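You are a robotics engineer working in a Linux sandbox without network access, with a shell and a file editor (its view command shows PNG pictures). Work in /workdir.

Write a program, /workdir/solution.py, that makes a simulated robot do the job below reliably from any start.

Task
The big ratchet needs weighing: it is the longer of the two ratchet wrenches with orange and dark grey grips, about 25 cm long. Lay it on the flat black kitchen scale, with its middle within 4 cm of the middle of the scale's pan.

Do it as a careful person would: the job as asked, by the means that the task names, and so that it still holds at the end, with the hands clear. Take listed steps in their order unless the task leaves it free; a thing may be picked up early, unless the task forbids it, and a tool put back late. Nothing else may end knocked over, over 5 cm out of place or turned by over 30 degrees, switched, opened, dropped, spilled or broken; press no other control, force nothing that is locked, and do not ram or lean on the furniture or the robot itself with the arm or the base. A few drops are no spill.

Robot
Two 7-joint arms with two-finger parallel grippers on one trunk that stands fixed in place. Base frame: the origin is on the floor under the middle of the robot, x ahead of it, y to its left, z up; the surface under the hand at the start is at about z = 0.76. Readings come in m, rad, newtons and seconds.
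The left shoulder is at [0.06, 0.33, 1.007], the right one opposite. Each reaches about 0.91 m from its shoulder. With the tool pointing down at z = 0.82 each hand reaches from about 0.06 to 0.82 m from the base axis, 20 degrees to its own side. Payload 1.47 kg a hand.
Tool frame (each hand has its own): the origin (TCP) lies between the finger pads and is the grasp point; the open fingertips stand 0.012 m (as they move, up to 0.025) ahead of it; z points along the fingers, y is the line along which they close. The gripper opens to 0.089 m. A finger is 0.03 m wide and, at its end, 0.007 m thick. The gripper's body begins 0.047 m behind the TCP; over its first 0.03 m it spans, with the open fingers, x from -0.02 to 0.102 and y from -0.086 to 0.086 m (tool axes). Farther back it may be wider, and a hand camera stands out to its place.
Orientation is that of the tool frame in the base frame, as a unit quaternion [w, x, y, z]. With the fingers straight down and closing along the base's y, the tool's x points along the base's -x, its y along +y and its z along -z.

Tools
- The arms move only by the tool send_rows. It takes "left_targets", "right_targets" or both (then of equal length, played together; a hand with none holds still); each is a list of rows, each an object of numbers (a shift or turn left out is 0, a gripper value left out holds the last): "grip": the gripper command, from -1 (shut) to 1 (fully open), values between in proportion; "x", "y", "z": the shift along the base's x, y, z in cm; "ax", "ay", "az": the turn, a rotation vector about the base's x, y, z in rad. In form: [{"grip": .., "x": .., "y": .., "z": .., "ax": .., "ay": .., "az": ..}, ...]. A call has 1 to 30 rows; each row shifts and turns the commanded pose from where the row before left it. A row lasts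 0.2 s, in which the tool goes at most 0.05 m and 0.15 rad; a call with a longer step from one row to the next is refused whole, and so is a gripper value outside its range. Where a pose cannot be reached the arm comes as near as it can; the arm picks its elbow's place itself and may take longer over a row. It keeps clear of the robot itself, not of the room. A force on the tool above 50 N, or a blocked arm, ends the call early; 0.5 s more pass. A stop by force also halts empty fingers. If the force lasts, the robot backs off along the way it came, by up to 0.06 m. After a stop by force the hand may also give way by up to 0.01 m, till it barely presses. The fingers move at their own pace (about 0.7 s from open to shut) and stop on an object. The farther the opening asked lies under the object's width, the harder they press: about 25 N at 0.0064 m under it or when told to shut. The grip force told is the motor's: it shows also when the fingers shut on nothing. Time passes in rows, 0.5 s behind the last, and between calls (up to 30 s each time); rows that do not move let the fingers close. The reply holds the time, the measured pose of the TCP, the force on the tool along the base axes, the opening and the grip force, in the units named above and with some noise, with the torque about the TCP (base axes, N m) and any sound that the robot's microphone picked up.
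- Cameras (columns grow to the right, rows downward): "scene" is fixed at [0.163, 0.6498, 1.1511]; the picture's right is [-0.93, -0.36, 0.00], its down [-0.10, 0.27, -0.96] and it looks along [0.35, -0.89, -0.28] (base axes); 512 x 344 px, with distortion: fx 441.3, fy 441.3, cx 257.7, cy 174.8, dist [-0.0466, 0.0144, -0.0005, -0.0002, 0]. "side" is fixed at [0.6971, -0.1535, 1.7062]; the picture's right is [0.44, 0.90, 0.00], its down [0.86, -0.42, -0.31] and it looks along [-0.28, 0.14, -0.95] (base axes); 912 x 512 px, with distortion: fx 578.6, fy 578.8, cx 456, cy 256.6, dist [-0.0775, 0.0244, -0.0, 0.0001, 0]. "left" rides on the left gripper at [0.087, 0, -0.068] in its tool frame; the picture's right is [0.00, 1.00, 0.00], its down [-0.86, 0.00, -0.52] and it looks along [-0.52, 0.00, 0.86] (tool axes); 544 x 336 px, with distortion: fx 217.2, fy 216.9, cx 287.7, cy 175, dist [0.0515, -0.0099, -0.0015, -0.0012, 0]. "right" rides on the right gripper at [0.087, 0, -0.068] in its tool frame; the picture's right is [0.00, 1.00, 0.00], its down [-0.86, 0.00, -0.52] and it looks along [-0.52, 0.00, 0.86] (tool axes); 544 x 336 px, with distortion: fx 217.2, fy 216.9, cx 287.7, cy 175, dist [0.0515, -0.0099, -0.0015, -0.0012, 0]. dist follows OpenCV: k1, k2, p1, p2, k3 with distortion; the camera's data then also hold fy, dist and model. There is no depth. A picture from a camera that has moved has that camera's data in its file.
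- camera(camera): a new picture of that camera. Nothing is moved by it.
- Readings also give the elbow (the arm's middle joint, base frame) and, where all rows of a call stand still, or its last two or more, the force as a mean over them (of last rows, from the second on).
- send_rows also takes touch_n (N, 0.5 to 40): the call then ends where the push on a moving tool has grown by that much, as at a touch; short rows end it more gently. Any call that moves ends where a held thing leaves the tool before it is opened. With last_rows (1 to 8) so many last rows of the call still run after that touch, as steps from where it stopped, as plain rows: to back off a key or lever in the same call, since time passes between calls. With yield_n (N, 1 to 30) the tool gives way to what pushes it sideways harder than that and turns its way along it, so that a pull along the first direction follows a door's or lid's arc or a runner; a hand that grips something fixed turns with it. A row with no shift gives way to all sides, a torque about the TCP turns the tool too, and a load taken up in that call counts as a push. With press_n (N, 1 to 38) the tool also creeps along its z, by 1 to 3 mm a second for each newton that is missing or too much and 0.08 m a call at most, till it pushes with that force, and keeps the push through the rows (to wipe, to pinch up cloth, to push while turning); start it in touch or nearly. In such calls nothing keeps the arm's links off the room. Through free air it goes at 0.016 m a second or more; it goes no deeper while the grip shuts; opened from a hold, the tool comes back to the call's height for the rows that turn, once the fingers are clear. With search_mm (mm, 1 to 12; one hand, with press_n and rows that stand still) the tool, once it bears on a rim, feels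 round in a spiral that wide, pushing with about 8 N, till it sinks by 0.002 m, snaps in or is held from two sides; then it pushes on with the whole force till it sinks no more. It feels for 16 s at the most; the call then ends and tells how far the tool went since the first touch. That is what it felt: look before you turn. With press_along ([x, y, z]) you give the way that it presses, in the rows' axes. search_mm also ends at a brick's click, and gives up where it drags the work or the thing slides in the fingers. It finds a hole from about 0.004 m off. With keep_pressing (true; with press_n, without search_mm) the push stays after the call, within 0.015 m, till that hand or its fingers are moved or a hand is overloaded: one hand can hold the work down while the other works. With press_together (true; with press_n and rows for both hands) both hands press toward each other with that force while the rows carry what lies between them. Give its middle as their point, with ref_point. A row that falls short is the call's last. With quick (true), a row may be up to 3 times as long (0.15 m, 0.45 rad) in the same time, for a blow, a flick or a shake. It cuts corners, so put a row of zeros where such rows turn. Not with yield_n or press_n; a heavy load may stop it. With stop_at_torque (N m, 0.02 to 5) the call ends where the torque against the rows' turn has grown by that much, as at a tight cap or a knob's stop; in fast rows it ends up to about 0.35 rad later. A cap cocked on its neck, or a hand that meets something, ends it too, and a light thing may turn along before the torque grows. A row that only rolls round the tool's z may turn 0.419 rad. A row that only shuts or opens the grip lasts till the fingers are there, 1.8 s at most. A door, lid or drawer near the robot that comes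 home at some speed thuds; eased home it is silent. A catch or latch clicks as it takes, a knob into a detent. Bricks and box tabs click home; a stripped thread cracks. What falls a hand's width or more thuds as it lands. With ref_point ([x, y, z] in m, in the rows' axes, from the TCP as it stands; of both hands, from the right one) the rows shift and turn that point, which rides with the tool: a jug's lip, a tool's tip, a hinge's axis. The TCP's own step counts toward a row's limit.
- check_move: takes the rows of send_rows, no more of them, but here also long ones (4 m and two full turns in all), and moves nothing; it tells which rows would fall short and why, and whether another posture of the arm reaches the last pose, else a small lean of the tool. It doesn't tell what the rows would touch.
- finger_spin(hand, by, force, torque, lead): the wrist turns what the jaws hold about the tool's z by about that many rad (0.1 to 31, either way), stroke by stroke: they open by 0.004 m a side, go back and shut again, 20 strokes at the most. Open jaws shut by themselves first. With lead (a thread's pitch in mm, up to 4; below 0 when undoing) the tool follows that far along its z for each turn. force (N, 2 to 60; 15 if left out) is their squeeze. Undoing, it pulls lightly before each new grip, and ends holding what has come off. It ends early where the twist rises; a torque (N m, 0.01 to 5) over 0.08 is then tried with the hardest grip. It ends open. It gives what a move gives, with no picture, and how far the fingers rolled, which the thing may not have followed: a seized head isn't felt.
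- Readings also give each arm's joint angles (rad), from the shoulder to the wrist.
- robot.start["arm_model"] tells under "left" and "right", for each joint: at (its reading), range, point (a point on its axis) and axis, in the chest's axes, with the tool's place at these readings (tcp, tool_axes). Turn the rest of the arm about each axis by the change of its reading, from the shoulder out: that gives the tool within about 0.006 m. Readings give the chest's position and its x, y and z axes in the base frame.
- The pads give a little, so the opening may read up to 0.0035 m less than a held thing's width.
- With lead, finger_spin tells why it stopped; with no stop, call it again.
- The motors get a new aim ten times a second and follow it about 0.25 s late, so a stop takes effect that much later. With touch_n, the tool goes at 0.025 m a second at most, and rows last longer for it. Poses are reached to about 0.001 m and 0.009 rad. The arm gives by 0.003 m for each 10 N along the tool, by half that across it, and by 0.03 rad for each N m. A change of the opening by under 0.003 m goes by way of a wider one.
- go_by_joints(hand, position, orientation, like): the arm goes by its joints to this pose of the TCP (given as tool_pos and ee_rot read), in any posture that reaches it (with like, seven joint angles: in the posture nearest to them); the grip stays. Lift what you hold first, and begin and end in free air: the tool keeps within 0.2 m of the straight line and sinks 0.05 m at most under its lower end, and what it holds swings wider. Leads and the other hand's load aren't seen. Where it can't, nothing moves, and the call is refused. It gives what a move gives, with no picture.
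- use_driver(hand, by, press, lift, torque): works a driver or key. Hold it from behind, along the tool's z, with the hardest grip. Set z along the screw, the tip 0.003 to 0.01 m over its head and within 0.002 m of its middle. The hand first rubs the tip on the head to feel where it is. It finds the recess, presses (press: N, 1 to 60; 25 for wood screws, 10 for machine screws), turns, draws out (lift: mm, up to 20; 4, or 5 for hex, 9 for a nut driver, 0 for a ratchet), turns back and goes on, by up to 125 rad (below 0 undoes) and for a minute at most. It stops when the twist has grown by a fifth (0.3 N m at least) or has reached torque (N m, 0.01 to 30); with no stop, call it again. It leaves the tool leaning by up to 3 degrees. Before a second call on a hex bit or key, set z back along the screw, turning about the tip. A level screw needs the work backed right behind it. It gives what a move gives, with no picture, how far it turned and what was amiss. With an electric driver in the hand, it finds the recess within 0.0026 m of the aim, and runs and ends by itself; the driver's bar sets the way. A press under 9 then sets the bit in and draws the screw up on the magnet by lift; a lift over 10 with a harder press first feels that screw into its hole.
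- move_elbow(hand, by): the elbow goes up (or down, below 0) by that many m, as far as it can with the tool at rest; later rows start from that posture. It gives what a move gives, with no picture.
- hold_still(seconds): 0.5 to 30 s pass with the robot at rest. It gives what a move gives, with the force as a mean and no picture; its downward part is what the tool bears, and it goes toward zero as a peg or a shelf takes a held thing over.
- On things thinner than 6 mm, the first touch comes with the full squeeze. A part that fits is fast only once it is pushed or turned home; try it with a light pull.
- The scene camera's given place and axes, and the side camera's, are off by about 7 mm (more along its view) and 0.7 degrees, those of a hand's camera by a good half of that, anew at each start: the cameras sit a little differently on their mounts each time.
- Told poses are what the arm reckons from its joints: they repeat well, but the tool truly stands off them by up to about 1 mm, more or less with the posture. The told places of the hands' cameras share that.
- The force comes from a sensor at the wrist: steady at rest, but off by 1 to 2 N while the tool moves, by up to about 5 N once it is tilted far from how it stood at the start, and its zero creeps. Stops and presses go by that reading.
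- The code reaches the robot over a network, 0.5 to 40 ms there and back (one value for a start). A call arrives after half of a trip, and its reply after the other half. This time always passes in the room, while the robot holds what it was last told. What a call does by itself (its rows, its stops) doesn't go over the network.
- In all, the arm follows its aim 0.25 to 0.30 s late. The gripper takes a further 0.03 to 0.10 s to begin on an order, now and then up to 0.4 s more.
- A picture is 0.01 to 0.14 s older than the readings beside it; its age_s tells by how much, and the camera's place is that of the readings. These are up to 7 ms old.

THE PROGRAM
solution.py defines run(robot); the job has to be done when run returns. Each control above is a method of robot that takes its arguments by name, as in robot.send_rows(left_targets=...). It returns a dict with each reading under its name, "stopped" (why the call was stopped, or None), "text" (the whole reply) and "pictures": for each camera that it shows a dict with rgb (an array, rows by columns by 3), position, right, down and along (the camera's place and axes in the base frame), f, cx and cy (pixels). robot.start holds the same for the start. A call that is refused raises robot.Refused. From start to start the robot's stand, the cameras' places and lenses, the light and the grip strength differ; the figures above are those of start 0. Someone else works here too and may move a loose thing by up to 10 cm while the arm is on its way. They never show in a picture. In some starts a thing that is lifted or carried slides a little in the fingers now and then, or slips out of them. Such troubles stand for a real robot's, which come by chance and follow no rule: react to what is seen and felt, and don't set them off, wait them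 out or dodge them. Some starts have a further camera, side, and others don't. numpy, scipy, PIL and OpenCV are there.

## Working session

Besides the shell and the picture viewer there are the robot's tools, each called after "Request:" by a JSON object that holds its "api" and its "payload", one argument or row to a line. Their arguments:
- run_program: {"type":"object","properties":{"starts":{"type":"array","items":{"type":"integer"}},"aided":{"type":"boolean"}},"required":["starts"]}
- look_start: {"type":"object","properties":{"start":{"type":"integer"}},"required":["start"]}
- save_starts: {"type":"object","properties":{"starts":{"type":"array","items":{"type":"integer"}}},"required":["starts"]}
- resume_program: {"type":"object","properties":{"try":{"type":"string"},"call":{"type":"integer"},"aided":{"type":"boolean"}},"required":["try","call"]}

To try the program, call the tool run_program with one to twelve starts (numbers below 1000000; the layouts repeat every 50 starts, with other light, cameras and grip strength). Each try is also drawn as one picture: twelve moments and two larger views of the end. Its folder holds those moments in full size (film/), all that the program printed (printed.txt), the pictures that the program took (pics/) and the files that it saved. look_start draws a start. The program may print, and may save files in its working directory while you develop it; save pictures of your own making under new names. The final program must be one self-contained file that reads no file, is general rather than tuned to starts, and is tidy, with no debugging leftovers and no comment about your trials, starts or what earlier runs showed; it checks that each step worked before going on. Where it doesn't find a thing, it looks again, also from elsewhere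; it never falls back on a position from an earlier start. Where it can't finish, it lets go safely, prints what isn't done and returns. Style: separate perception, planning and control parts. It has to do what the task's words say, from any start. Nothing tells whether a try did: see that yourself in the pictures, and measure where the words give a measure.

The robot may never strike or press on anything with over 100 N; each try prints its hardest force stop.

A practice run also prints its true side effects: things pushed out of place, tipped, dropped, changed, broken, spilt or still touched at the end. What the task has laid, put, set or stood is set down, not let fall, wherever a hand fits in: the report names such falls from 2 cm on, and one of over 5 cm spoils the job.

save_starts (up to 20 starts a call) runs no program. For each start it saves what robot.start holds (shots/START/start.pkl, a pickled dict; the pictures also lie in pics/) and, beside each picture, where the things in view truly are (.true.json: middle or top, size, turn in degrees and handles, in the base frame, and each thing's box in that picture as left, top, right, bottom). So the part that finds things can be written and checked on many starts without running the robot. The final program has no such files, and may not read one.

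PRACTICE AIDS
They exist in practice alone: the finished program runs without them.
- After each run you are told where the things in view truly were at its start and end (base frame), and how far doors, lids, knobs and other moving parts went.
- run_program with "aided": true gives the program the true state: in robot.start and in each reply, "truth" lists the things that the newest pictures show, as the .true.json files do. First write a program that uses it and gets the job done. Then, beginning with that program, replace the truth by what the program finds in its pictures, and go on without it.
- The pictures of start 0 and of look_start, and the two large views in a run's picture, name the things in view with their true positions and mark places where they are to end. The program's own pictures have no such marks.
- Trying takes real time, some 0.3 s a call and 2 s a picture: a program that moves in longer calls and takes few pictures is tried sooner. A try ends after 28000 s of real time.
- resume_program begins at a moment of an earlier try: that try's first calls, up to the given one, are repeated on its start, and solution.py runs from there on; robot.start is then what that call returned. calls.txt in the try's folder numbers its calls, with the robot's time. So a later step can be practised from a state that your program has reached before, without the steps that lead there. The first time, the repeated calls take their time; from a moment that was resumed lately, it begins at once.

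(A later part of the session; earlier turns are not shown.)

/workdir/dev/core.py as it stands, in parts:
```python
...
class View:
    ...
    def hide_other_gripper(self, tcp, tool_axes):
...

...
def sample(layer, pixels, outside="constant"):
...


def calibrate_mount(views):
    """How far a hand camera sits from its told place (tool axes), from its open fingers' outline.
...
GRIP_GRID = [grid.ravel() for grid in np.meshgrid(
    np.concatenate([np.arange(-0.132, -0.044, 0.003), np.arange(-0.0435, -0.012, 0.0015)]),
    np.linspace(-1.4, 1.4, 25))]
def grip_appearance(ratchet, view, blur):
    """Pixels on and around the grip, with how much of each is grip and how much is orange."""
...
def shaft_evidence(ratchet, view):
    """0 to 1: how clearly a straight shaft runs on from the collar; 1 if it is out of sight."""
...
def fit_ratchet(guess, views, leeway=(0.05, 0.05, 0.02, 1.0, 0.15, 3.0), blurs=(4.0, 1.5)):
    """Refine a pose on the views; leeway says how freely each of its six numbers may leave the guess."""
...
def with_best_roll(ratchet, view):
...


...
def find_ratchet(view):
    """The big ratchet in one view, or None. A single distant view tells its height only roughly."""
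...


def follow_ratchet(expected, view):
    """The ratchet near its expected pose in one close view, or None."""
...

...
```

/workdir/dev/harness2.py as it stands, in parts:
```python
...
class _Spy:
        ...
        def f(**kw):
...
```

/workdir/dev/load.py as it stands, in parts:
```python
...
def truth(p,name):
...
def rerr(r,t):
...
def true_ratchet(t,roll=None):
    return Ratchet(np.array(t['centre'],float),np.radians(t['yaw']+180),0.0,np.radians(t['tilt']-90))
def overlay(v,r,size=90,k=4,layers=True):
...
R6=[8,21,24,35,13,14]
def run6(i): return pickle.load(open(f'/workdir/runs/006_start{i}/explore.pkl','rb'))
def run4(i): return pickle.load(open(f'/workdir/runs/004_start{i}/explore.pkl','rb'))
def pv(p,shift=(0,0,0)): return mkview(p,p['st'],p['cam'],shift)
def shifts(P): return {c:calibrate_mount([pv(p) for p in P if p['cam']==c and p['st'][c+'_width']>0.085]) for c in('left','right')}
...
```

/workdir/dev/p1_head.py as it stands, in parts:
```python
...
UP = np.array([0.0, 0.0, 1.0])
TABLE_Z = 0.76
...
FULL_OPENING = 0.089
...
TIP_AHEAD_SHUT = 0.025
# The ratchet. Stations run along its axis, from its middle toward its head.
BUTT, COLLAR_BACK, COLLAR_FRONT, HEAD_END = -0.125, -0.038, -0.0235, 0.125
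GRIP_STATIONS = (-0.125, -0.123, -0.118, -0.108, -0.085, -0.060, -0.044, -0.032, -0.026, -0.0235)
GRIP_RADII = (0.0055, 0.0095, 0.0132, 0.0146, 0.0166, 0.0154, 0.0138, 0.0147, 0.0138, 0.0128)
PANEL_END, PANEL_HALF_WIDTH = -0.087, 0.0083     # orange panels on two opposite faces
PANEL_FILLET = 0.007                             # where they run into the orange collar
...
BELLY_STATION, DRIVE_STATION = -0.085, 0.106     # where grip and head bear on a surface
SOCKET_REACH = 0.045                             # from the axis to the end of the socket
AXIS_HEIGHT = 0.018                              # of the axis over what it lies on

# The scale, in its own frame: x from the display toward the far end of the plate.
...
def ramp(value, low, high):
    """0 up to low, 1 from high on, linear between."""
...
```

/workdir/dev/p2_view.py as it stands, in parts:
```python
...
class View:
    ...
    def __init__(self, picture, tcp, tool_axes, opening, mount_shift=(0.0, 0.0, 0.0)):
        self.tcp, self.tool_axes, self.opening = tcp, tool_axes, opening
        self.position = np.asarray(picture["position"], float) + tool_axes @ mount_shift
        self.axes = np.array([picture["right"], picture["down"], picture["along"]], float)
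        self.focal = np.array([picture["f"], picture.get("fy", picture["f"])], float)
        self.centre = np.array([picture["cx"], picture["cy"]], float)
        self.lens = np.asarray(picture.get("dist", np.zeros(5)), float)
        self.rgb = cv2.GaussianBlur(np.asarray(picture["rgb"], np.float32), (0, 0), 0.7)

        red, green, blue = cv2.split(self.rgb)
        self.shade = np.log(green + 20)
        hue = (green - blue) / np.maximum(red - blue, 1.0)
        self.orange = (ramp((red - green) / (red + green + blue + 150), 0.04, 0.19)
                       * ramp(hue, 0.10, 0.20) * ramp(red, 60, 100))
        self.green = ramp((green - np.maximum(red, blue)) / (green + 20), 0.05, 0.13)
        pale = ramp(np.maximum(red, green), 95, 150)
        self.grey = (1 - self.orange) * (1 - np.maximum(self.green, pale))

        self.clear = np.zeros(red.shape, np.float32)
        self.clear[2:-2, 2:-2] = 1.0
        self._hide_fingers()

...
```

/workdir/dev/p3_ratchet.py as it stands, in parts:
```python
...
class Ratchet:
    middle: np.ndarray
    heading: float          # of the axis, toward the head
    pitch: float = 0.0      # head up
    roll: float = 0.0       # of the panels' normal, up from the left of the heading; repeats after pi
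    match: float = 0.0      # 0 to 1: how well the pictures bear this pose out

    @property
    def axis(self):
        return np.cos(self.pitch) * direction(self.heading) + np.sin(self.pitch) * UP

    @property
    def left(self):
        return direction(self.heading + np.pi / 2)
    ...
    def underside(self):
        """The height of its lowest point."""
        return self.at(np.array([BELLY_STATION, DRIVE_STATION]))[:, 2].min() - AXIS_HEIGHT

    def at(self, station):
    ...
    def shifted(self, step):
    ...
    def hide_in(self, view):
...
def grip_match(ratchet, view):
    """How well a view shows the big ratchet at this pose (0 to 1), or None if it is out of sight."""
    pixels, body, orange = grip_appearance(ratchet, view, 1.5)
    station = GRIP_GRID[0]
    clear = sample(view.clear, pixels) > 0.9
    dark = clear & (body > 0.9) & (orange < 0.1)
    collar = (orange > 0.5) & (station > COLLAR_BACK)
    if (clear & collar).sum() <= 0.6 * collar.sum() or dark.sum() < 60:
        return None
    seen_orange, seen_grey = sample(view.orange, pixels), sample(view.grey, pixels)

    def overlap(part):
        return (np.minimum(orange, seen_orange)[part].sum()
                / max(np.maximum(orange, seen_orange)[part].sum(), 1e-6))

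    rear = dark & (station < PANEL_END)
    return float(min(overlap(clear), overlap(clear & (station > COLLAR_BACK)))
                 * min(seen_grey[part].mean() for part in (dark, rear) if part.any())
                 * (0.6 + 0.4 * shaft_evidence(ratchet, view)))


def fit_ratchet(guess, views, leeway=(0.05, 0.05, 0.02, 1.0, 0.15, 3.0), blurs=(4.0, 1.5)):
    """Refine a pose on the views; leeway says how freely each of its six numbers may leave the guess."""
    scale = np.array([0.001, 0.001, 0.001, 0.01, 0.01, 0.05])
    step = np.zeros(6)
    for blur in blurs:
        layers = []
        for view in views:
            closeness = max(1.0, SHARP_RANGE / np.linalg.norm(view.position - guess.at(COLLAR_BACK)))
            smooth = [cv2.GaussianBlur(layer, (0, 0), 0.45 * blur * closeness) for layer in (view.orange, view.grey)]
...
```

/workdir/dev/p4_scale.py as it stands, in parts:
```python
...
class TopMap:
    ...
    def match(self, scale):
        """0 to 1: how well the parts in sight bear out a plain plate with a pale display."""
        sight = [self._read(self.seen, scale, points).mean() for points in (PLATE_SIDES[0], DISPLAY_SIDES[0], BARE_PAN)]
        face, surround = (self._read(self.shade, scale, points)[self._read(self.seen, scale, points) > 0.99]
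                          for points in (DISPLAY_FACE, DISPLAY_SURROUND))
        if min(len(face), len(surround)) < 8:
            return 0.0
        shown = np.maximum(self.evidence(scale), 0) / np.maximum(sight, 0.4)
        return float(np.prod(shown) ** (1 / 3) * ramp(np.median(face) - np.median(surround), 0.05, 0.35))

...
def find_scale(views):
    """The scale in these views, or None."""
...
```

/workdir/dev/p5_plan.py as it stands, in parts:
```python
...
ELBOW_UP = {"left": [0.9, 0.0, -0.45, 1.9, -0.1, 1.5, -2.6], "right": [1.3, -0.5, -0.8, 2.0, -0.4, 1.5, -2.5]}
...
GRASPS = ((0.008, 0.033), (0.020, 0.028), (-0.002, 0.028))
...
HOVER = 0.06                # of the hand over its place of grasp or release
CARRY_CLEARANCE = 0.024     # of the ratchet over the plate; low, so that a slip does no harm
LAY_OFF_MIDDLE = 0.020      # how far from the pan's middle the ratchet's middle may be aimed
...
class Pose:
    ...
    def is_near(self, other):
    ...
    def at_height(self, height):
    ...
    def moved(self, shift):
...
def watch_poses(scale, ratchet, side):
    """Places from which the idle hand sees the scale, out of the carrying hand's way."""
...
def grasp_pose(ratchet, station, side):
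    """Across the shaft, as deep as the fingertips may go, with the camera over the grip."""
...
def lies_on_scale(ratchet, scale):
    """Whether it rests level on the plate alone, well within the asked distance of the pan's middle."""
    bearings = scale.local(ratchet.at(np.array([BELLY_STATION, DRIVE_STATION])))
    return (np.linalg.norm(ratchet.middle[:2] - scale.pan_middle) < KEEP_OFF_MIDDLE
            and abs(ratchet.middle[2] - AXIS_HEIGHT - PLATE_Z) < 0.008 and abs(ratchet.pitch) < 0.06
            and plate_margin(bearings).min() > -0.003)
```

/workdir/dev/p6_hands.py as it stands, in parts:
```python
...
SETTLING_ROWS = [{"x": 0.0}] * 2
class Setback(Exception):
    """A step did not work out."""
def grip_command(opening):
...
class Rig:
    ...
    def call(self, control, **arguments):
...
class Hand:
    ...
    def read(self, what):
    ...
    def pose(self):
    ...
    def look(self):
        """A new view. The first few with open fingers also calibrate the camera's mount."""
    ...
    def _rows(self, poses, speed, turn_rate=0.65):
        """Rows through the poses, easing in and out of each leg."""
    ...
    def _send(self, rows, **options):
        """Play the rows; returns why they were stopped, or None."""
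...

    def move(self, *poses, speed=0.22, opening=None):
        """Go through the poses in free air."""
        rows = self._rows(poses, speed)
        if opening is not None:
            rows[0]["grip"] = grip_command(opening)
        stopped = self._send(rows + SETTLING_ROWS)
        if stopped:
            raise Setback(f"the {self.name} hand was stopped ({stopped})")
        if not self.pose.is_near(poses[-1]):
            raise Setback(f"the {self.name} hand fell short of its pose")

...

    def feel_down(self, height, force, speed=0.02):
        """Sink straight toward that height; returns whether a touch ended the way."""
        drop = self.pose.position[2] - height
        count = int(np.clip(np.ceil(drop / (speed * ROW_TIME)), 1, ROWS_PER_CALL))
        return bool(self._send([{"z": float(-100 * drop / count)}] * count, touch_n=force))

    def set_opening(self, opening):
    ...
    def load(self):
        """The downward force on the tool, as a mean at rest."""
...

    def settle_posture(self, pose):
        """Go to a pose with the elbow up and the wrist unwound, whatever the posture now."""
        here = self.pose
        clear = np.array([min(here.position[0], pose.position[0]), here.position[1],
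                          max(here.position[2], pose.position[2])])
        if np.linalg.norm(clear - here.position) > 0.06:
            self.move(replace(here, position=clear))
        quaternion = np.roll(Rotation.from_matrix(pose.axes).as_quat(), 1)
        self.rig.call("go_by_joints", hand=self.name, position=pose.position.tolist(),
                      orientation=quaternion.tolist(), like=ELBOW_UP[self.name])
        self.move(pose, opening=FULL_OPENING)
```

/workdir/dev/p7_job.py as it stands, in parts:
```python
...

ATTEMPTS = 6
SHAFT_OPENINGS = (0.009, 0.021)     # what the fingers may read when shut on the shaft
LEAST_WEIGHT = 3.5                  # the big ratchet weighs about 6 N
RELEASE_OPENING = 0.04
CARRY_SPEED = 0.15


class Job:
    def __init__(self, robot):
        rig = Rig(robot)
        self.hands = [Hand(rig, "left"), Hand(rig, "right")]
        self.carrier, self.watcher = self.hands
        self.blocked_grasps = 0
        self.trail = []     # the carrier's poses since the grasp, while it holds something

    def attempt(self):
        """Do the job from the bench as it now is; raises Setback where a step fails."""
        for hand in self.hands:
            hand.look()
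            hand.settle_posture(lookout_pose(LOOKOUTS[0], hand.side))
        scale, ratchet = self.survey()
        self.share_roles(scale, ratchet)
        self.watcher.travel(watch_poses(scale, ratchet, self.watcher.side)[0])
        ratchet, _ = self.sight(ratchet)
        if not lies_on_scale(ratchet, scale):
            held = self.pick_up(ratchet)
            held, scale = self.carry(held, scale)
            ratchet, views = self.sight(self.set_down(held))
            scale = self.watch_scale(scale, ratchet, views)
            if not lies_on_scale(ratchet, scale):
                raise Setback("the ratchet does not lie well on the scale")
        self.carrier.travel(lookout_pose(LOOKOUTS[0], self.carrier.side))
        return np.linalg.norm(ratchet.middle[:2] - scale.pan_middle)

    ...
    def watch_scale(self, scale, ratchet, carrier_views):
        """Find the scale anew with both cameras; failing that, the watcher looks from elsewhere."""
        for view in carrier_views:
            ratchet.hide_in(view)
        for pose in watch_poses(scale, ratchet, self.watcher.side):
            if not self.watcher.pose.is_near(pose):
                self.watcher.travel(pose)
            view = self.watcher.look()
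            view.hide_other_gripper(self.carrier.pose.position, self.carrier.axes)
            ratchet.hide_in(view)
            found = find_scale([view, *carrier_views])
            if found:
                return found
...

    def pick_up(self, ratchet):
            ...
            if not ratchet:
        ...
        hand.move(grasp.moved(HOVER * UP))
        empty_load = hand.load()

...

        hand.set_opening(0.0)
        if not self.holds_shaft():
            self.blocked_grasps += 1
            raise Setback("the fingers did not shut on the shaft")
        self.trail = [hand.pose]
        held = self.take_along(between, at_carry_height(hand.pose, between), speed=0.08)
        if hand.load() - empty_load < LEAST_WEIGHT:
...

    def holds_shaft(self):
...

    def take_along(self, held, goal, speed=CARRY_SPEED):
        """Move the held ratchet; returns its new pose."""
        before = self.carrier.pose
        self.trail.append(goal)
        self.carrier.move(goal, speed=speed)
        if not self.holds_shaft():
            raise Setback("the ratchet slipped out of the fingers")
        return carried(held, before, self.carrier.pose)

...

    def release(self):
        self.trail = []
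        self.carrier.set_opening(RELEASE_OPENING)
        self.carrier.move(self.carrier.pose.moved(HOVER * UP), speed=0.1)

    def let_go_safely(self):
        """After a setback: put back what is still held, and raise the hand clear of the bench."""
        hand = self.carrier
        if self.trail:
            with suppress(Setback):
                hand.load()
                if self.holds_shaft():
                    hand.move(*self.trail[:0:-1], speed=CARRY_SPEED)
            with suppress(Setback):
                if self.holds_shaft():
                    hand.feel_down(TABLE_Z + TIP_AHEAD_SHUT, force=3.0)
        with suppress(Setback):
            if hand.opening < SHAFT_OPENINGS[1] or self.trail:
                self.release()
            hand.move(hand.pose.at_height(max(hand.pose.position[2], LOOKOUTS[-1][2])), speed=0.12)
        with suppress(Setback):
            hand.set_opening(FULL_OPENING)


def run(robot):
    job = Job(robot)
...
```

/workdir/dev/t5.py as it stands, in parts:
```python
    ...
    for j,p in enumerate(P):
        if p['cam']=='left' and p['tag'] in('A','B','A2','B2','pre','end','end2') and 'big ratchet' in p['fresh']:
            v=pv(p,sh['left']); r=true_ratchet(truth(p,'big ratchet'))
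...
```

View /workdir/dev/z.png

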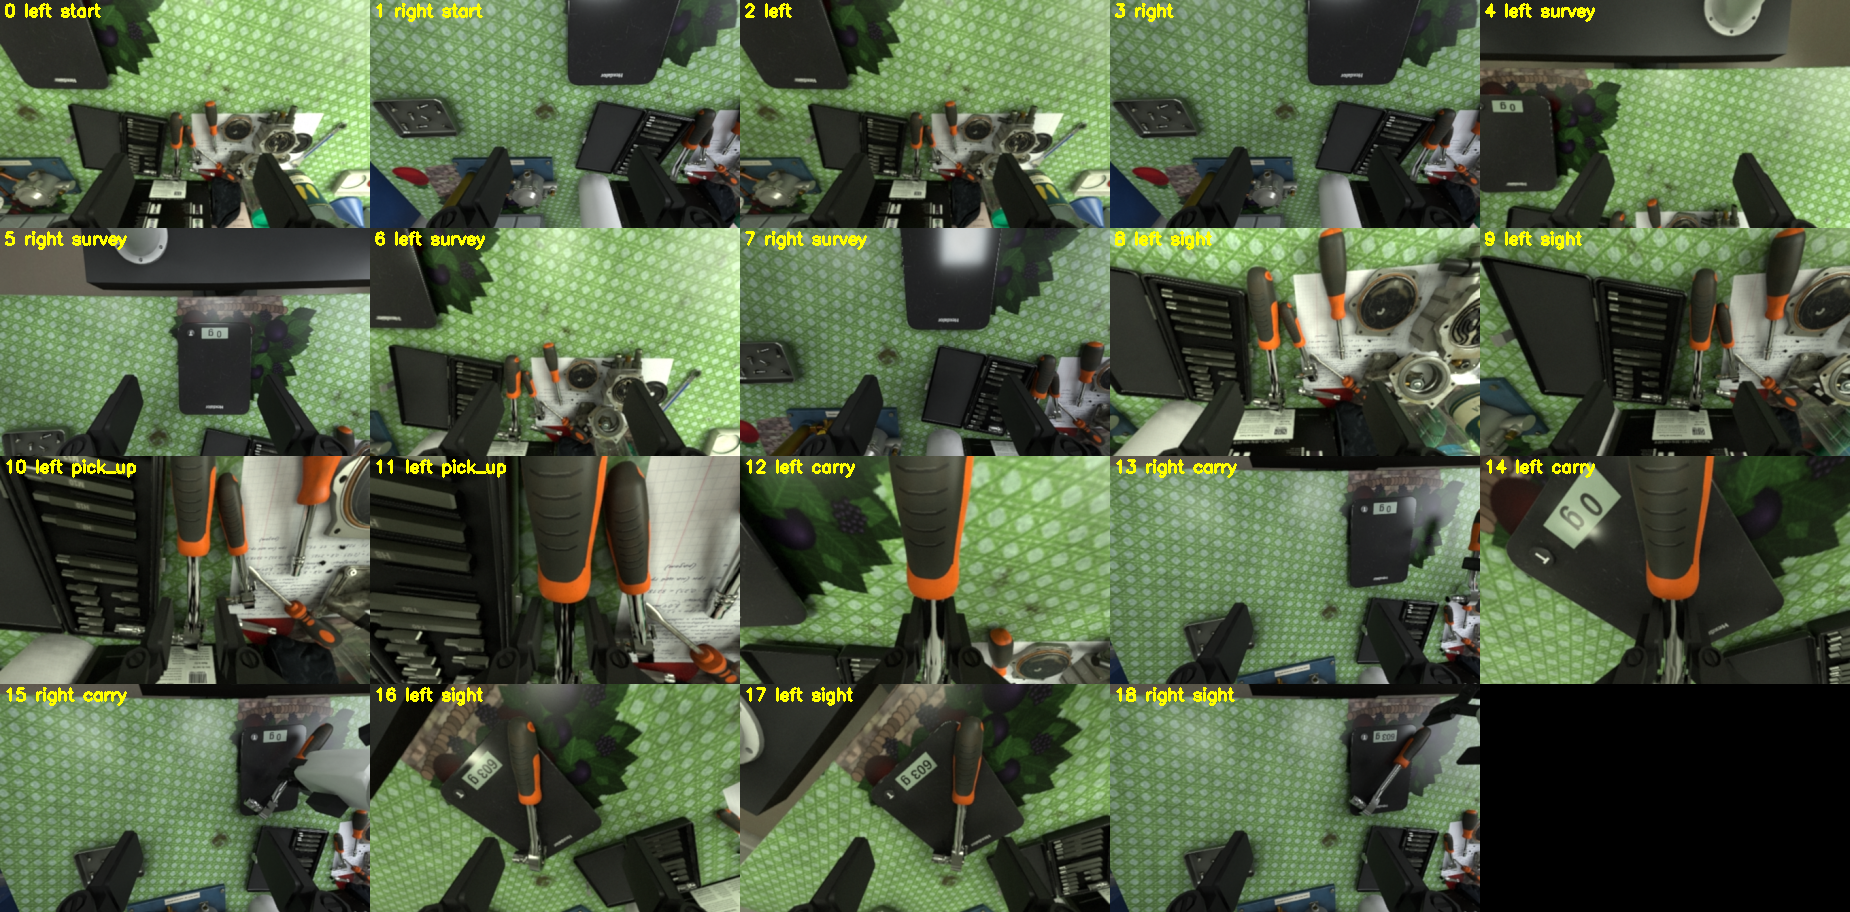

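View /workdir/runs/008_start0/film.png

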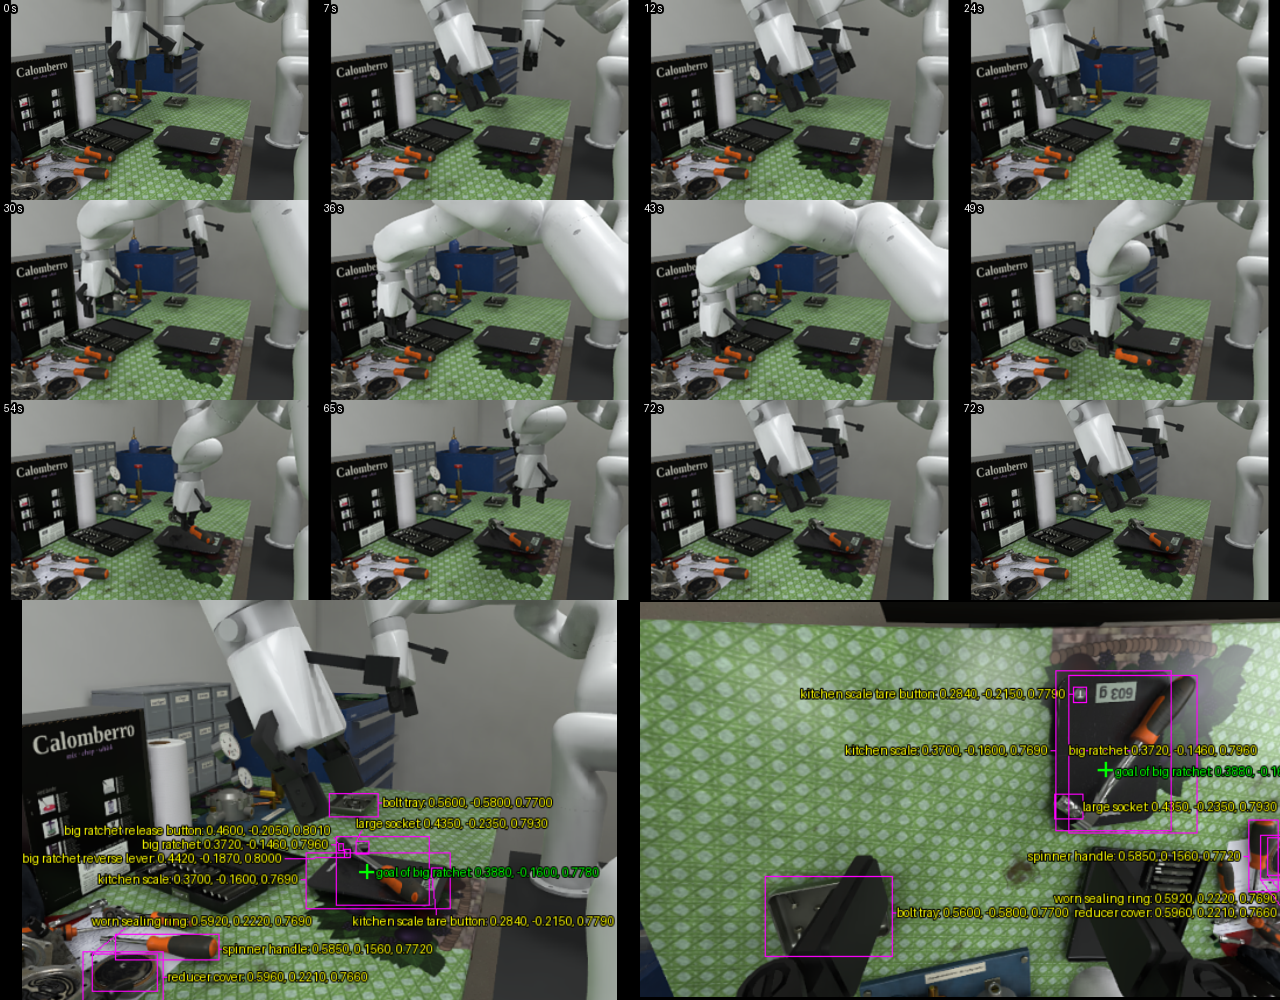

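```bash
cd /workdir/dev; export OMP_NUM_THREADS=1 OPENBLAS_NUM_THREADS=1; sed -i "s/np.radians(t\['yaw'\]+180),0.0,np.radians/np.radians(t['yaw']+180),0.025,np.radians/" load.py; python t5.py >/dev/null; python t7.py | sed 's/np.float64//g'
cat > t13.py <<'EOF'
from load import *
for lw in (0.15,0.03):
    E=[];F=[]
    for i in R6:
        P=run6(i); sh=shifts(P)
        for a,b,c in((6,7,10),(14,15,16)):
            V=[pv(P[j],sh['left']) for j in(a,b,c)]; t=truth(P[a],'big ratchet')
            r=fit_ratchet(replace(with_best_roll(true_ratchet(t),V[0]),pitch=0.025),V[:2],leeway=(0.05, 0.05, 0.02, 1.0, lw, 3.0))
            E.append(np.r_[rerr(r,t),r.match]); f=follow_ratchet(r,V[2]); F.append(np.r_[rerr(f,t),f.match])
    E=np.array(E);F=np.array(F)
    print(lw,'stereo',E.mean(0).round(2),E.std(0).round(2),'\n  pre',F.mean(0).round(2),F.std(0).round(2))
    print(E[:,4].round(1),F[:,4].round(1))
EOF
python t13.py
```

```text
{'COLLAR_BACK': (-37.7), 'COLLAR_FRONT': (-24.1), 'PANEL_END': (-87.3), 'PANEL_HALF_WIDTH': (8.0), 'PANEL_FILLET': (7.4), 'EYE_STATION': (-116.8), 'EYE_RADIUS': (6.2), 'BUTT': (-124.8)} [ 6.1 10.3 13.3 14.6 16.8 15.5 13.9 14.7 13.8 14.1] 848.2377298500695
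[0.038 0.389 0.001 6.099]
{'COLLAR_BACK': (-37.7), 'COLLAR_FRONT': (-24.6), 'PANEL_END': (-87.3), 'PANEL_HALF_WIDTH': (7.9), 'PANEL_FILLET': (7.5), 'EYE_STATION': (-116.8), 'EYE_RADIUS': (6.1), 'BUTT': (-124.7)} [ 6.6 10.3 13.4 14.6 17.  15.6 14.  14.7 14.  15. ] 824.9406080071267
[0.011 0.401 0.    6.55 ]
0.15 stereo [ 0.5   0.36  0.84 -0.03  3.39  3.03  0.75] [ 0.74  0.52  0.54  0.51  0.78 29.16  0.05] 
  pre [ 0.99  0.56  1.25  0.2   3.4  -0.25  0.83] [ 0.76  0.34  0.51  0.46  0.84 28.55  0.07]
[3.2 2.9 3.7 3.2 4.2 2.3 3.5 4.7 4.4 2.1 3.7 2.7] [2.8 3.3 3.4 4.2 3.8 2.9 3.3 5.  3.9 1.3 3.5 3.3]
0.03 stereo [ 0.53  0.36  0.19 -0.04  2.67  3.05  0.75] [ 0.76  0.52  0.67  0.49  0.44 29.15  0.05] 
  pre [ 0.88  0.58  0.93  0.25  2.78 -0.29  0.83] [ 0.76  0.34  0.55  0.5   0.62 28.52  0.07]
[2.6 2.5 2.9 2.6 3.2 2.  2.7 3.  3.4 2.  2.9 2.3] [2.3 2.9 2.6 3.7 3.2 2.7 2.6 3.6 3.  1.2 2.6 3. ]
```

```bash
cd /workdir/dev; export OMP_NUM_THREADS=1 OPENBLAS_NUM_THREADS=1; python - <<'EOF'
s=open('p1_head.py').read()
s=s.replace("-0.125, -0.038, -0.0235, 0.125","-0.125, -0.038, -0.024, 0.125").replace("-0.026, -0.0235)","-0.026, -0.024)")
s=s.replace("(0.0055, 0.0095, 0.0132, 0.0146, 0.0166, 0.0154, 0.0138, 0.0147, 0.0138, 0.0128)","(0.0060, 0.0100, 0.0133, 0.0146, 0.0168, 0.0155, 0.0139, 0.0147, 0.0139, 0.0133)")
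s=s.replace("-0.087, 0.0083     #","-0.087, 0.008      #")
s=s.replace("AXIS_HEIGHT = 0.018                              # of the axis over what it lies on\n","AXIS_HEIGHT, REST_PITCH = 0.018, 0.05            # of its middle and axis as it lies on a level\n")
open('p1_head.py','w').write(s)

s=open('p3_ratchet.py').read()
s=s.replace("    pitch: float = 0.0      # head up\n    roll: float = 0.0       # of the panels' normal, up from the left of the heading; repeats after pi\n    match: float = 0.0      #","    pitch: float = REST_PITCH   # head up\n    roll: float = 0.0           # of the panels' normal, up from the left of the heading\n    match: float = 0.0          #")
s=s.replace("    heading: float          # of the axis, toward the head","    heading: float              # of the axis, toward the head")
s=s.replace("        return self.at(np.array([BELLY_STATION, DRIVE_STATION]))[:, 2].min() - AXIS_HEIGHT\n","        dips = np.array([BELLY_STATION, DRIVE_STATION]) * np.sin(self.pitch - REST_PITCH)\n        return self.middle[2] + dips.min() - AXIS_HEIGHT\n")
s=s.replace("leeway=(0.05, 0.05, 0.02, 1.0, 0.15, 3.0)","leeway=(0.05, 0.05, 0.02, 1.0, 0.06, 3.0)")
s=s.replace("<= 0.6 * collar.sum()","<= 0.4 * collar.sum()")
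open('p3_ratchet.py','w').write(s)

s=open('p4_scale.py').read()
s=s.replace("ramp(np.median(face) - np.median(surround), 0.05, 0.35)","ramp(np.percentile(face, 70) - np.median(surround), 0.1, 0.4)")
open('p4_scale.py','w').write(s)

s=open('p5_plan.py').read()
s=s.replace(" < 0.008 and abs(ratchet.pitch) < 0.06\n            and plate_margin"," < 0.008\n            and plate_margin")
s=s.replace("Whether it rests level on the plate alone","Whether it rests on the plate alone")
s=s.replace("CARRY_CLEARANCE = 0.024","CARRY_CLEARANCE = 0.021")
open('p5_plan.py','w').write(s)

s=open('p6_hands.py').read()
a=s.index("    def move(self"); b=s.index("    def feel_down")
s=s[:a]+'''    def _go(self, poses, speed, opening=None):
        rows = self._rows(poses, speed)
        if opening is not None:
            rows[0]["grip"] = grip_command(opening)
        stopped = self._send(rows + SETTLING_ROWS)
        if stopped:
            raise Setback(f"the {self.name} hand was stopped ({stopped})")

    def move(self, *poses, speed=0.15):
        """Go through the poses in free air, and check that the last one was reached."""
        self._go(poses, speed)
        if not self.pose.is_near(poses[-1]):
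            raise Setback(f"the {self.name} hand fell short of its pose")

    def travel(self, goal, opening=FULL_OPENING):
        """Take the empty hand as near to a pose as it gets, crossing over at the greater height."""
        here = self.pose
        rise = goal.position[2] - here.position[2]
        corner = here.moved(rise * UP) if rise > 0 else goal.moved(-rise * UP)
        self._go([corner, goal] if abs(rise) > 0.03 else [goal], 0.22, opening)

'''+s[b:]
a=s.index("    def settle_posture")
s=s[:a]+'''    def settle_posture(self, pose):
        """Go to a pose with the elbow up and the wrist unwound, whatever the posture now."""
        here = self.pose
        clear = np.array([min(here.position[0], pose.position[0]), here.position[1],
                          max(here.position[2], pose.position[2])])
        if np.linalg.norm(clear - here.position) > 0.06:
            self.travel(replace(here, position=clear))
        quaternion = np.roll(Rotation.from_matrix(pose.axes).as_quat(), 1)
        with suppress(Setback):     # where that is refused, the present posture has to do
            self.rig.call("go_by_joints", hand=self.name, position=pose.position.tolist(),
                          orientation=quaternion.tolist(), like=ELBOW_UP[self.name])


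'''
open('p6_hands.py','w').write(s)

s=open('p7_job.py').read()
s=s.replace('''        self.trail = []     # the carrier's poses since the grasp, while it holds something
''','''        self.gripping = False
        self.trail = []     # where the carrier has been since the lift
''')
s=s.replace('''        for hand in self.hands:
            hand.look()
''','''        for hand in (self.carrier, self.watcher):
            hand.look()
''')
s=s.replace("        self.watcher.travel(watch_poses(scale, ratchet, self.watcher.side)[0])\n        ratchet, _","        ratchet, _")
a=s.index("        for pose in watch_poses(scale, ratchet, self.watcher.side):\n"); b=s.index("        empty_load =")
s=s[:a]+'''        for elsewhere in (None, *watch_poses(scale, ratchet, self.watcher.side)[1:]):
            if elsewhere:
                self.watcher.travel(elsewhere)
            view = self.watcher.look()
            view.hide_other_gripper(self.carrier.pose.position, self.carrier.axes)
            ratchet.hide_in(view)
            found = find_scale([view, *carrier_views])
            if found:
                if np.linalg.norm(found.centre - scale.centre) > 0.02:
                    self.watcher.travel(watch_poses(found, ratchet, self.watcher.side)[0])
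                return found
        raise Setback("the scale is no longer seen")

    def pick_up(self, ratchet):
        """Take the ratchet by its shaft and lift it; returns its pose in the air."""
        hand = self.carrier
        station, opening = GRASPS[self.blocked_grasps % len(GRASPS)]
        hand.travel(grasp_pose(ratchet, station, hand.side).moved(HOVER * UP), opening)
        ratchet = follow_ratchet(ratchet, hand.look())
        if not ratchet:
            raise Setback("the ratchet is no longer under the hand")
        grasp = grasp_pose(ratchet, station, hand.side)
        hand.move(grasp.moved(HOVER * UP))
'''+s[b:]
s=s.replace('''        hand.set_opening(0.0)
''','''        self.gripping = True
        hand.set_opening(0.0)
''')
s=s.replace("        self.trail = [hand.pose]\n","")
s=s.replace('''        self.trail.append(goal)
        self.carrier.move(goal, speed=speed)
''','''        self.carrier.move(goal, speed=speed)
        self.trail.append(goal)
''')
s=s.replace("speed=CARRY_SPEED):","speed=0.15):").replace("CARRY_SPEED = 0.15\n","")
s=s.replace("RELEASE_OPENING = 0.04","RELEASE_OPENING = 0.037")
a=s.index("    def release"); b=s.index("def run(")
s=s[:a]+'''    def release(self):
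        self.gripping, self.trail = False, []
        self.carrier.set_opening(RELEASE_OPENING)
        self.carrier.move(self.carrier.pose.moved(HOVER * UP), speed=0.1)

    def let_go_safely(self):
        """After a setback: put back what is still held, and raise the hand clear of the bench."""
        hand = self.carrier
        if self.gripping:
            with suppress(Setback):
                hand.load()
                if self.holds_shaft() and self.trail:
                    hand.move(*reversed(self.trail))
            with suppress(Setback):
                if self.holds_shaft():
                    hand.feel_down(TABLE_Z + TIP_AHEAD_SHUT, force=3.0)
            with suppress(Setback):
                self.release()
        with suppress(Setback):
            hand.move(hand.pose.at_height(max(hand.pose.position[2], SAFE_HEIGHT)))
            hand.set_opening(FULL_OPENING)


'''+s[b:]
s=s.replace("ATTEMPTS = 6\n","ATTEMPTS = 6\nSAFE_HEIGHT = TABLE_Z + 0.2\n")
open('p7_job.py','w').write(s)
EOF
sed -i "s/np.radians(t\['yaw'\]+180),0.025,/np.radians(t['yaw']+180),0.05,/" load.py
cat > t14.py <<'EOF'
from load import *
import collections
R=collections.defaultdict(list)
for P in [run4(i) for i in range(1,13)]+[run6(i) for i in R6]:
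    sh=calibrate_mount([pv(p) for p in P if p['cam']=='left' and p['st']['left_width']>0.085])
    for p in P:
        t=truth(p,'big ratchet')
        if p['cam']=='left' and p['tag'] in('pre','down','shut','lift','back','above') and t and 'big ratchet' in p.get('fresh',['big ratchet']):
            v=pv(p,sh); r=with_best_roll(true_ratchet(t),v); r=r.shifted(np.array([0.003,-0.003,0.004,0.03,0,0]))
            f=follow_ratchet(r,v); R[p['tag']].append(np.r_[rerr(f,t)[:5],f.match] if f else np.full(6,np.nan))
for k,L in R.items():
    L=np.array(L); print(k,len(L),'lost',np.isnan(L[:,0]).sum(),np.nanmean(L,0).round(1),np.nanstd(L,0).round(1),np.sort(L[:,5])[:3])
EOF
python t14.py; python t12.py
```

```text
pre 24 lost 0 [1.  0.6 1.5 0.7 3.1 0.8] [0.7 0.5 1.  0.6 0.5 0.1] [0.54  0.637 0.656]
down 12 lost 0 [1.2 0.4 0.7 0.7 2.9 0.8] [0.5 0.6 0.6 0.3 0.3 0.1] [0.707 0.734 0.746]
shut 24 lost 0 [1.2 0.4 0.6 0.4 2.9 0.8] [0.7 0.4 0.6 0.4 0.4 0.1] [0.684 0.706 0.719]
lift 12 lost 0 [ 2.8 -0.2 -1.3 -0.1  3.6  0.8] [1.1 0.6 1.5 0.4 0.4 0.1] [0.602 0.653 0.675]
back 12 lost 0 [ 2.8 -0.1 -1.6  0.3  3.2  0.7] [1.2 0.6 1.4 0.4 0.3 0.1] [0.547 0.635 0.638]
above 18 lost 0 [ 1.6  0.2 -0.1  0.1  2.8  0.8] [1.2 0.6 1.2 0.4 0.5 0. ] [0.7   0.702 0.747]
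[2, 3] err [5.  1.2 0.9] match [0.74 0.74 0.77 0.74 0.71 0.71] false [0.01 0.43 0.   0.   0.   0.  ]
[5] err [4.7 7.4 2. ] match [0.72 0.7  0.74 0.76 0.73 0.68] false [0.34 0.31 0.32 0.24 0.29 0.32]
[12] err [4.8 4.2 1.8] match [0.69 0.8  0.79 0.7  0.7  0.69] false [0.22 0.28 0.19 0.31 0.29 0.23]
[18] err [3.1 0.7 2.5] match [0.64 0.66 0.63 0.7  0.66 0.63] false [0.17 0.22 0.21 0.18 0.03 0.  ]
[19] err [3.3 6.4 1.5] match [0.65 0.64 0.64 0.66 0.67 0.64] false [0.35 0.26 0.31 0.28 0.26 0.27]
[18, 19] err [3.2 0.8 1.4] match [0.68 0.7  0.68 0.73 0.7  0.66] false [0.35 0.26 0.28 0.28 0.26 0.27]
[20, 21] err [2.6 0.9 0.4] match [0.72 0.72 0.73 0.74 0.72 0.66] false [0.34 0.26 0.28 0.27 0.27 0.27]
```

```bash
cd /workdir/dev; export OMP_NUM_THREADS=1 OPENBLAS_NUM_THREADS=1; cat >> load.py <<'EOF'
def factors(ratchet,view):
    pixels, body, orange = grip_appearance(ratchet, view, 1.5); station = GRIP_GRID[0]
    clear = sample(view.clear, pixels) > 0.9; dark = clear & (body > 0.9) & (orange < 0.1)
    so, sg = sample(view.orange, pixels), sample(view.grey, pixels)
    ov=lambda part:np.minimum(orange, so)[part].sum()/ max(np.maximum(orange, so)[part].sum(), 1e-6)
    rear = dark & (station < PANEL_END)
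    return np.array([ov(clear),ov(clear&(station>COLLAR_BACK)),sg[dark].mean(),sg[rear].mean() if rear.any() else 1,shaft_evidence(ratchet,view)])
EOF
cat > t14.py <<'EOF'
from load import *
L=[]
for n,P in [(i,run4(i)) for i in range(1,13)]+[(i,run6(i)) for i in R6]:
    sh=calibrate_mount([pv(p) for p in P if p['cam']=='left' and p['st']['left_width']>0.085])
    for p in P:
        t=truth(p,'big ratchet')
        if p['cam']=='left' and p['tag'] in('pre','down','back','A','B','end') and t and 'big ratchet' in p.get('fresh',['big ratchet']):
            v=pv(p,sh); r=with_best_roll(true_ratchet(t),v); f=fit_ratchet(r,[v],leeway=(0.01, 0.01, 0.005, 0.2, 0.03, 1.0)); L.append((f.match,n,p['tag'],v,f))
L.sort(key=lambda x:x[0]); T=[]
for m,n,tag,v,f in L[:8]:
    print(n,tag,round(m,2),factors(f,v).round(2)); k=np.linalg.norm(f.middle-v.position)
    im=overlay(v,f,*((110,2) if k>0.16 else (220,1))); T.append(im)
cv2.imwrite('z.png',np.hstack(T))
EOF
python t14.py
```

```text
3 pre 0.54 [0.66 0.78 0.93 0.81 1.  ]
11 end 0.55 [0.66 0.79 0.89 0.83 1.  ]
1 back 0.55 [0.58 0.71 0.95 1.   1.  ]
1 end 0.55 [0.62 0.74 0.94 0.9  1.  ]
11 back 0.63 [0.68 0.81 0.93 1.   1.  ]
11 pre 0.64 [0.69 0.79 0.92 1.   1.  ]
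3 back 0.64 [0.68 0.79 0.93 1.   1.  ]
35 pre 0.64 [0.76 0.84 0.97 0.85 1.  ]
```

View /workdir/dev/z.png

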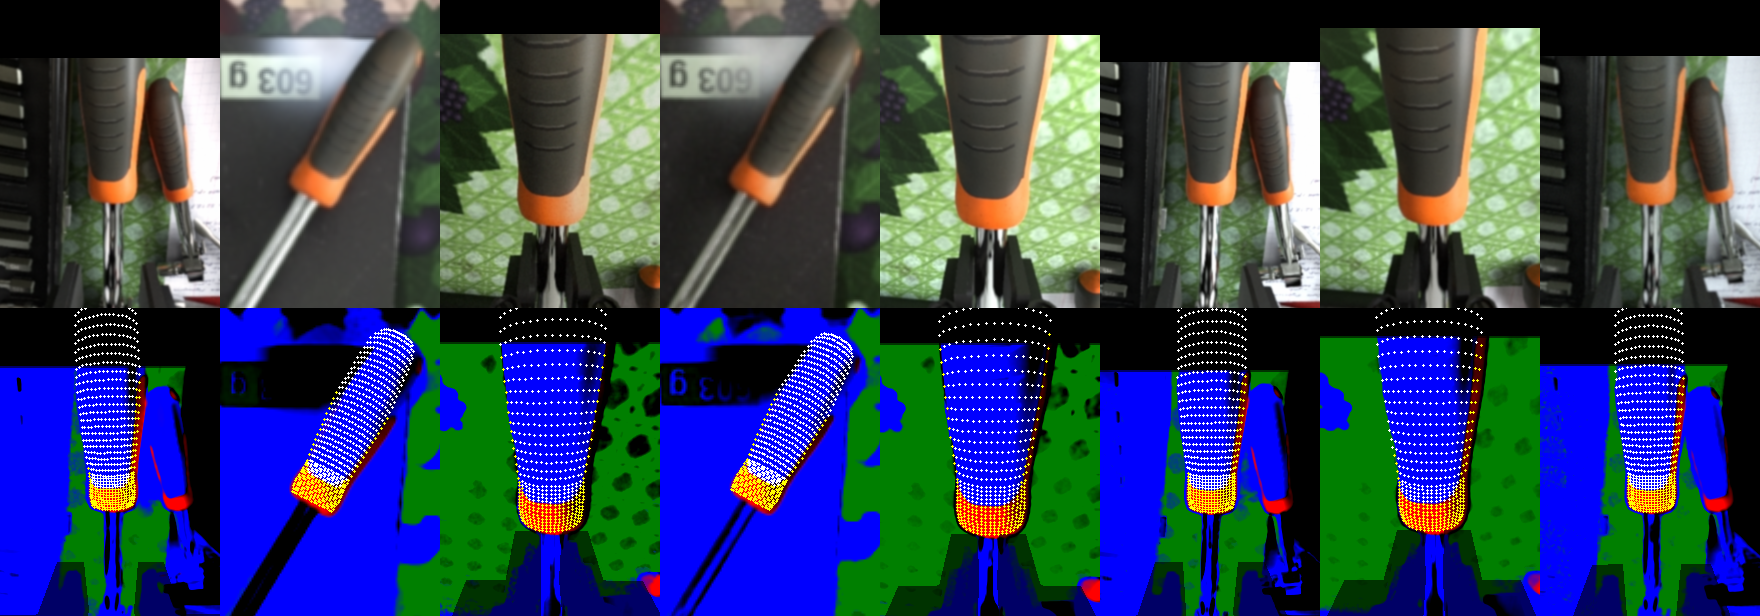

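```bash
cd /workdir/dev; export OMP_NUM_THREADS=1 OPENBLAS_NUM_THREADS=1; python - <<'EOF'
s=open('p3_ratchet.py').read()
s=s.replace('''    def overlap(part):
        return (np.minimum(orange, seen_orange)[part].sum()
''','''    def overlap(part):      # sheen washes the colour out, so weak orange counts where orange belongs
        return (np.minimum(orange, 1.8 * seen_orange)[part].sum()
''')
s=s.replace("for part in (dark, rear) if part.any())","for part in (dark, rear) if part.sum() >= 60)")
open('p3_ratchet.py','w').write(s)
s=open('p2_view.py').read()
s=s.replace("ramp(np.maximum(red, green), 95, 150)","ramp(np.maximum(red, green), 105, 165)")
open('p2_view.py','w').write(s)
EOF
(python t14.py > /tmp/a.txt &) ; python t8.py 2>&1 | sed 's/array//g'; cat /tmp/a.txt
```

```text
lstart 6 / 6 good [0.79 0.81 0.84] bad [0.38 0.41] err (([-6.6,  2.4,  6.3,  0.5,  3.5, 22.3]), ([2.2, 1.3, 2.6, 0.8, 0.6, 2.3])) t 1.1
rstart 4 / 6 good [0.49 0.64 0.64] bad [0.51 0.54] err (([ 0. ,  0.4,  1.8, -2.6,  4.1, 45.9]), ([3.2, 1.9, 1.5, 1.1, 0.4, 6.5])) t 1.0
lnear 0 / 6 good  bad [0.3 0.3] err  t 0.6
rnear 0 / 6 good  bad [0.   0.36] err  t 0.1
lfar 6 / 6 good [0.74 0.76 0.87] bad [0.5  0.57] err (([-4.6,  0.7,  5.2,  0.8,  3.1, 19.9]), ([2.2, 1.1, 2.4, 0.6, 0.3, 4. ])) t 1.0
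rwatch 6 / 6 good [0.   0.   0.42] bad [0.46 0.49] err (([ 0.4,  9.8,  4.1,  3.5,  3.6, 54.8]), ([1.7, 1.9, 2.2, 1.1, 0.4, 0.3])) t 1.2
lA 12 / 12 good [0.8  0.87 0.89] bad [0.41 0.41] err (([-1.1,  1.6,  3.5,  0.4,  3. , 18.7]), ([ 0.8,  0.4,  0.8,  0.4,  0.3, 22.2])) t 0.9
lB 12 / 12 good [0.8  0.83 0.85] bad [0.49 0.53] err (([ 0.4, -0.2,  1. , -0.2,  2.8,  3.5]), ([ 1.1,  0.7,  1.2,  0.6,  0.4, 29.4])) t 1.2
lA2 6 / 6 good [0.88 0.9  0.91] bad [0.37 0.37] err (([-1.3,  3.2,  3.2,  0.9,  3.2, 18.1]), ([0.6, 0.6, 0.3, 0.2, 0.2, 1.3])) t 1.1
lB2 6 / 6 good [0.59 0.63 0.73] bad [0.44 0.52] err (([ 1.2,  0.2, -0.2, -0.8,  2.7, 32.6]), ([1.1, 0.8, 1.1, 0.9, 0.4, 1.8])) t 1.2
lpre 12 / 12 good [0.8  0.9  0.93] bad [0.41 0.43] err (([ 1.1,  0.6,  0.9,  0.3,  3.1, 14.9]), ([ 0.7,  0.4,  0.8,  0.6,  0.5, 24.8])) t 1.1
lshut 12 / 12 good [0.   0.   0.85] bad [0.53 0.54] err (([ 0.9,  0.5,  0.2,  0.3,  2.5, 15.8]), ([ 0.8,  0.3,  0.7,  0.3,  0.4, 26.2])) t 0.8
ldropped 6 / 6 good [0.84 0.85 0.87] bad [0.34 0.37] err (([-1.3,  2.4,  6.8,  0.1,  2.5, 21.8]), ([ 0.8,  1.2,  0.8,  0.7,  0.1, 30.7])) t 1.0
rdropped 6 / 6 good [0.63 0.7  0.82] bad [0.5  0.51] err (([ -0.3,   1.8,   1.1,   2.3,   1.5, -20. ]), ([ 3.9,  7. ,  3.1,  2.1,  0.4, 32.8])) t 1.2
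labove 6 / 6 good [0. 0. 0.] bad [0.5  0.52] err (([ 4.2, -0. , -4.6, -0.3,  1.5, 10.1]), ([0., 0., 0., 0., 0., 0.])) t 0.5
rabove 6 / 6 good [0 0 0] bad [0.5  0.51] err  t 1.2
lend 6 / 6 good [0.79 0.79 0.81] bad [0.35 0.36] err (([ 1.2, -0.6, -8.1, -0. ,  1.2, 24.3]), ([ 1.2,  0.8,  4.6,  0.4,  0.8, 30.3])) t 0.8
rend 6 / 6 good [0.37 0.73 0.75] bad [0.5  0.51] err (([ -5.7,  11.8, -14. ,   3.1,  -0.8, -16.2]), ([ 2.3,  2.3,  1.5,  0.3,  0.8, 32. ])) t 1.2
lend2 6 / 6 good [0.8  0.81 0.82] bad [0.32 0.43] err (([ 0.8, -0.6, -2.9,  0.6,  1.6, 24.2]), ([ 1.1,  1.2,  2.1,  0.9,  0.1, 26.5])) t 0.6
lS 40 / 40 good [0.55 0.59 0.79] bad [0.48 0.53] err (([-5. ,  0.2,  6.4,  0.6,  3.8, 20. ]), ([3.2, 3.7, 3.7, 0.7, 0.4, 6.8])) t 0.9
rS 27 / 40 good [0.37 0.46 0.58] bad [0.58 0.75] err (([ 1.4,  1.7,  1.4, -2.5,  4.1, 47.7]), ([5. , 6.9, 2.9, 1.8, 0.4, 5.1])) t 1.0
1 back 0.65 [0.58 0.71 0.97 1.   1.  ]
11 end 0.69 [0.68 0.8  0.93 0.88 1.  ]
1 end 0.7 [0.63 0.75 0.96 0.93 1.  ]
11 back 0.76 [0.69 0.81 0.96 1.   1.  ]
3 pre 0.78 [0.67 0.79 0.95 0.86 1.  ]
3 back 0.78 [0.68 0.8  0.96 1.   1.  ]
2 back 0.78 [0.68 0.8  0.97 1.   1.  ]
2 end 0.79 [0.73 0.83 0.97 0.94 1.  ]
```

```bash
cd /workdir/dev; export OMP_NUM_THREADS=1 OPENBLAS_NUM_THREADS=1; cat > t15.py <<'EOF'
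from load import *
import core
core.FAIR_MATCH=0.0
# best stereo match of anything that is not the big ratchet
for i in R6:
    P=run6(i); sh=shifts(P); t=truth(P[6],'big ratchet'); out=[]
    V=[pv(P[j],sh['left']) for j in(6,7)]
    for v in V:
        find_ratchet(v)
        for f in find_ratchet.fits:
            e=rerr(f,t)
            if np.abs(e[:2]).max()<20 and abs(e[3])<15: continue
            g=fit_ratchet(f,V); e=rerr(g,t)
            if np.abs(e[:2]).max()<20 and abs(e[3])<15: continue
            out.append((round(g.match,2),round(f.match,2),e[:4].round().tolist()))
    print(i,sorted(out)[-2:])
o=pickle.load(open('/tmp/o.pkl','rb'))
for x in sorted(o,key=lambda x:-x[4])[:12]: print(x[0],x[1],round(x[4],2),x[6].round())
EOF
python t15.py
```

```text
8 [(0.31, 0.41, [-65.0, 68.0, -15.0, -73.0]), (0.34, 0.32, [-75.0, 67.0, -19.0, -89.0])]
21 [(0.35, 0.36, [-65.0, 67.0, -13.0, -72.0]), (0.35, 0.38, [-65.0, 67.0, -13.0, -72.0])]
24 [(0.33, 0.36, [-41.0, 95.0, -8.0, 5.0]), (0.35, 0.27, [-40.0, 95.0, -8.0, 4.0])]
35 [(0.32, 0.37, [-79.0, 66.0, -23.0, -98.0]), (0.32, 0.53, [87.0, 117.0, -10.0, -41.0])]
13 [(0.33, 0.38, [-65.0, 67.0, -13.0, -72.0]), (0.33, 0.39, [-65.0, 67.0, -13.0, -72.0])]
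14 [(0.33, 0.4, [-67.0, 67.0, -18.0, -74.0]), (0.34, 0.41, [-67.0, 67.0, -19.0, -75.0])]
rS (23, 'right') 0.75 [ 1. 35. -2. 23.  3. 88.]
rS (14, 'right') 0.58 [10. 20. -5. 17.  5. 20.]
rS (5, 'right') 0.57 [ 2. 13.  0. 17.  5. 18.]
lfar (35, 4) 0.57 [ 33. 153.  -4. 150.   6. -38.]
rS (13, 'right') 0.56 [  13.   87.   -4. -132.    6.  -59.]
rS (30, 'right') 0.55 [  24.   76.   -4. -132.    6.  -60.]
lshut (21, 17) 0.54 [  3.  12.  -4.  19.   2. -23.]
rstart (14, 1) 0.54 [ 7. 20. -5. 22.  5. 15.]
rS (37, 'right') 0.54 [ 5. 26. -5. 26.  5. 14.]
lS (36, 'left') 0.53 [-43. 101. -11.  15.   1.  42.]
lshut (8, 11) 0.53 [ -2.  16.  -2.  26.   1. -23.]
rS (26, 'right') 0.53 [ 72. 104.   1. -43.   1.  52.]
```

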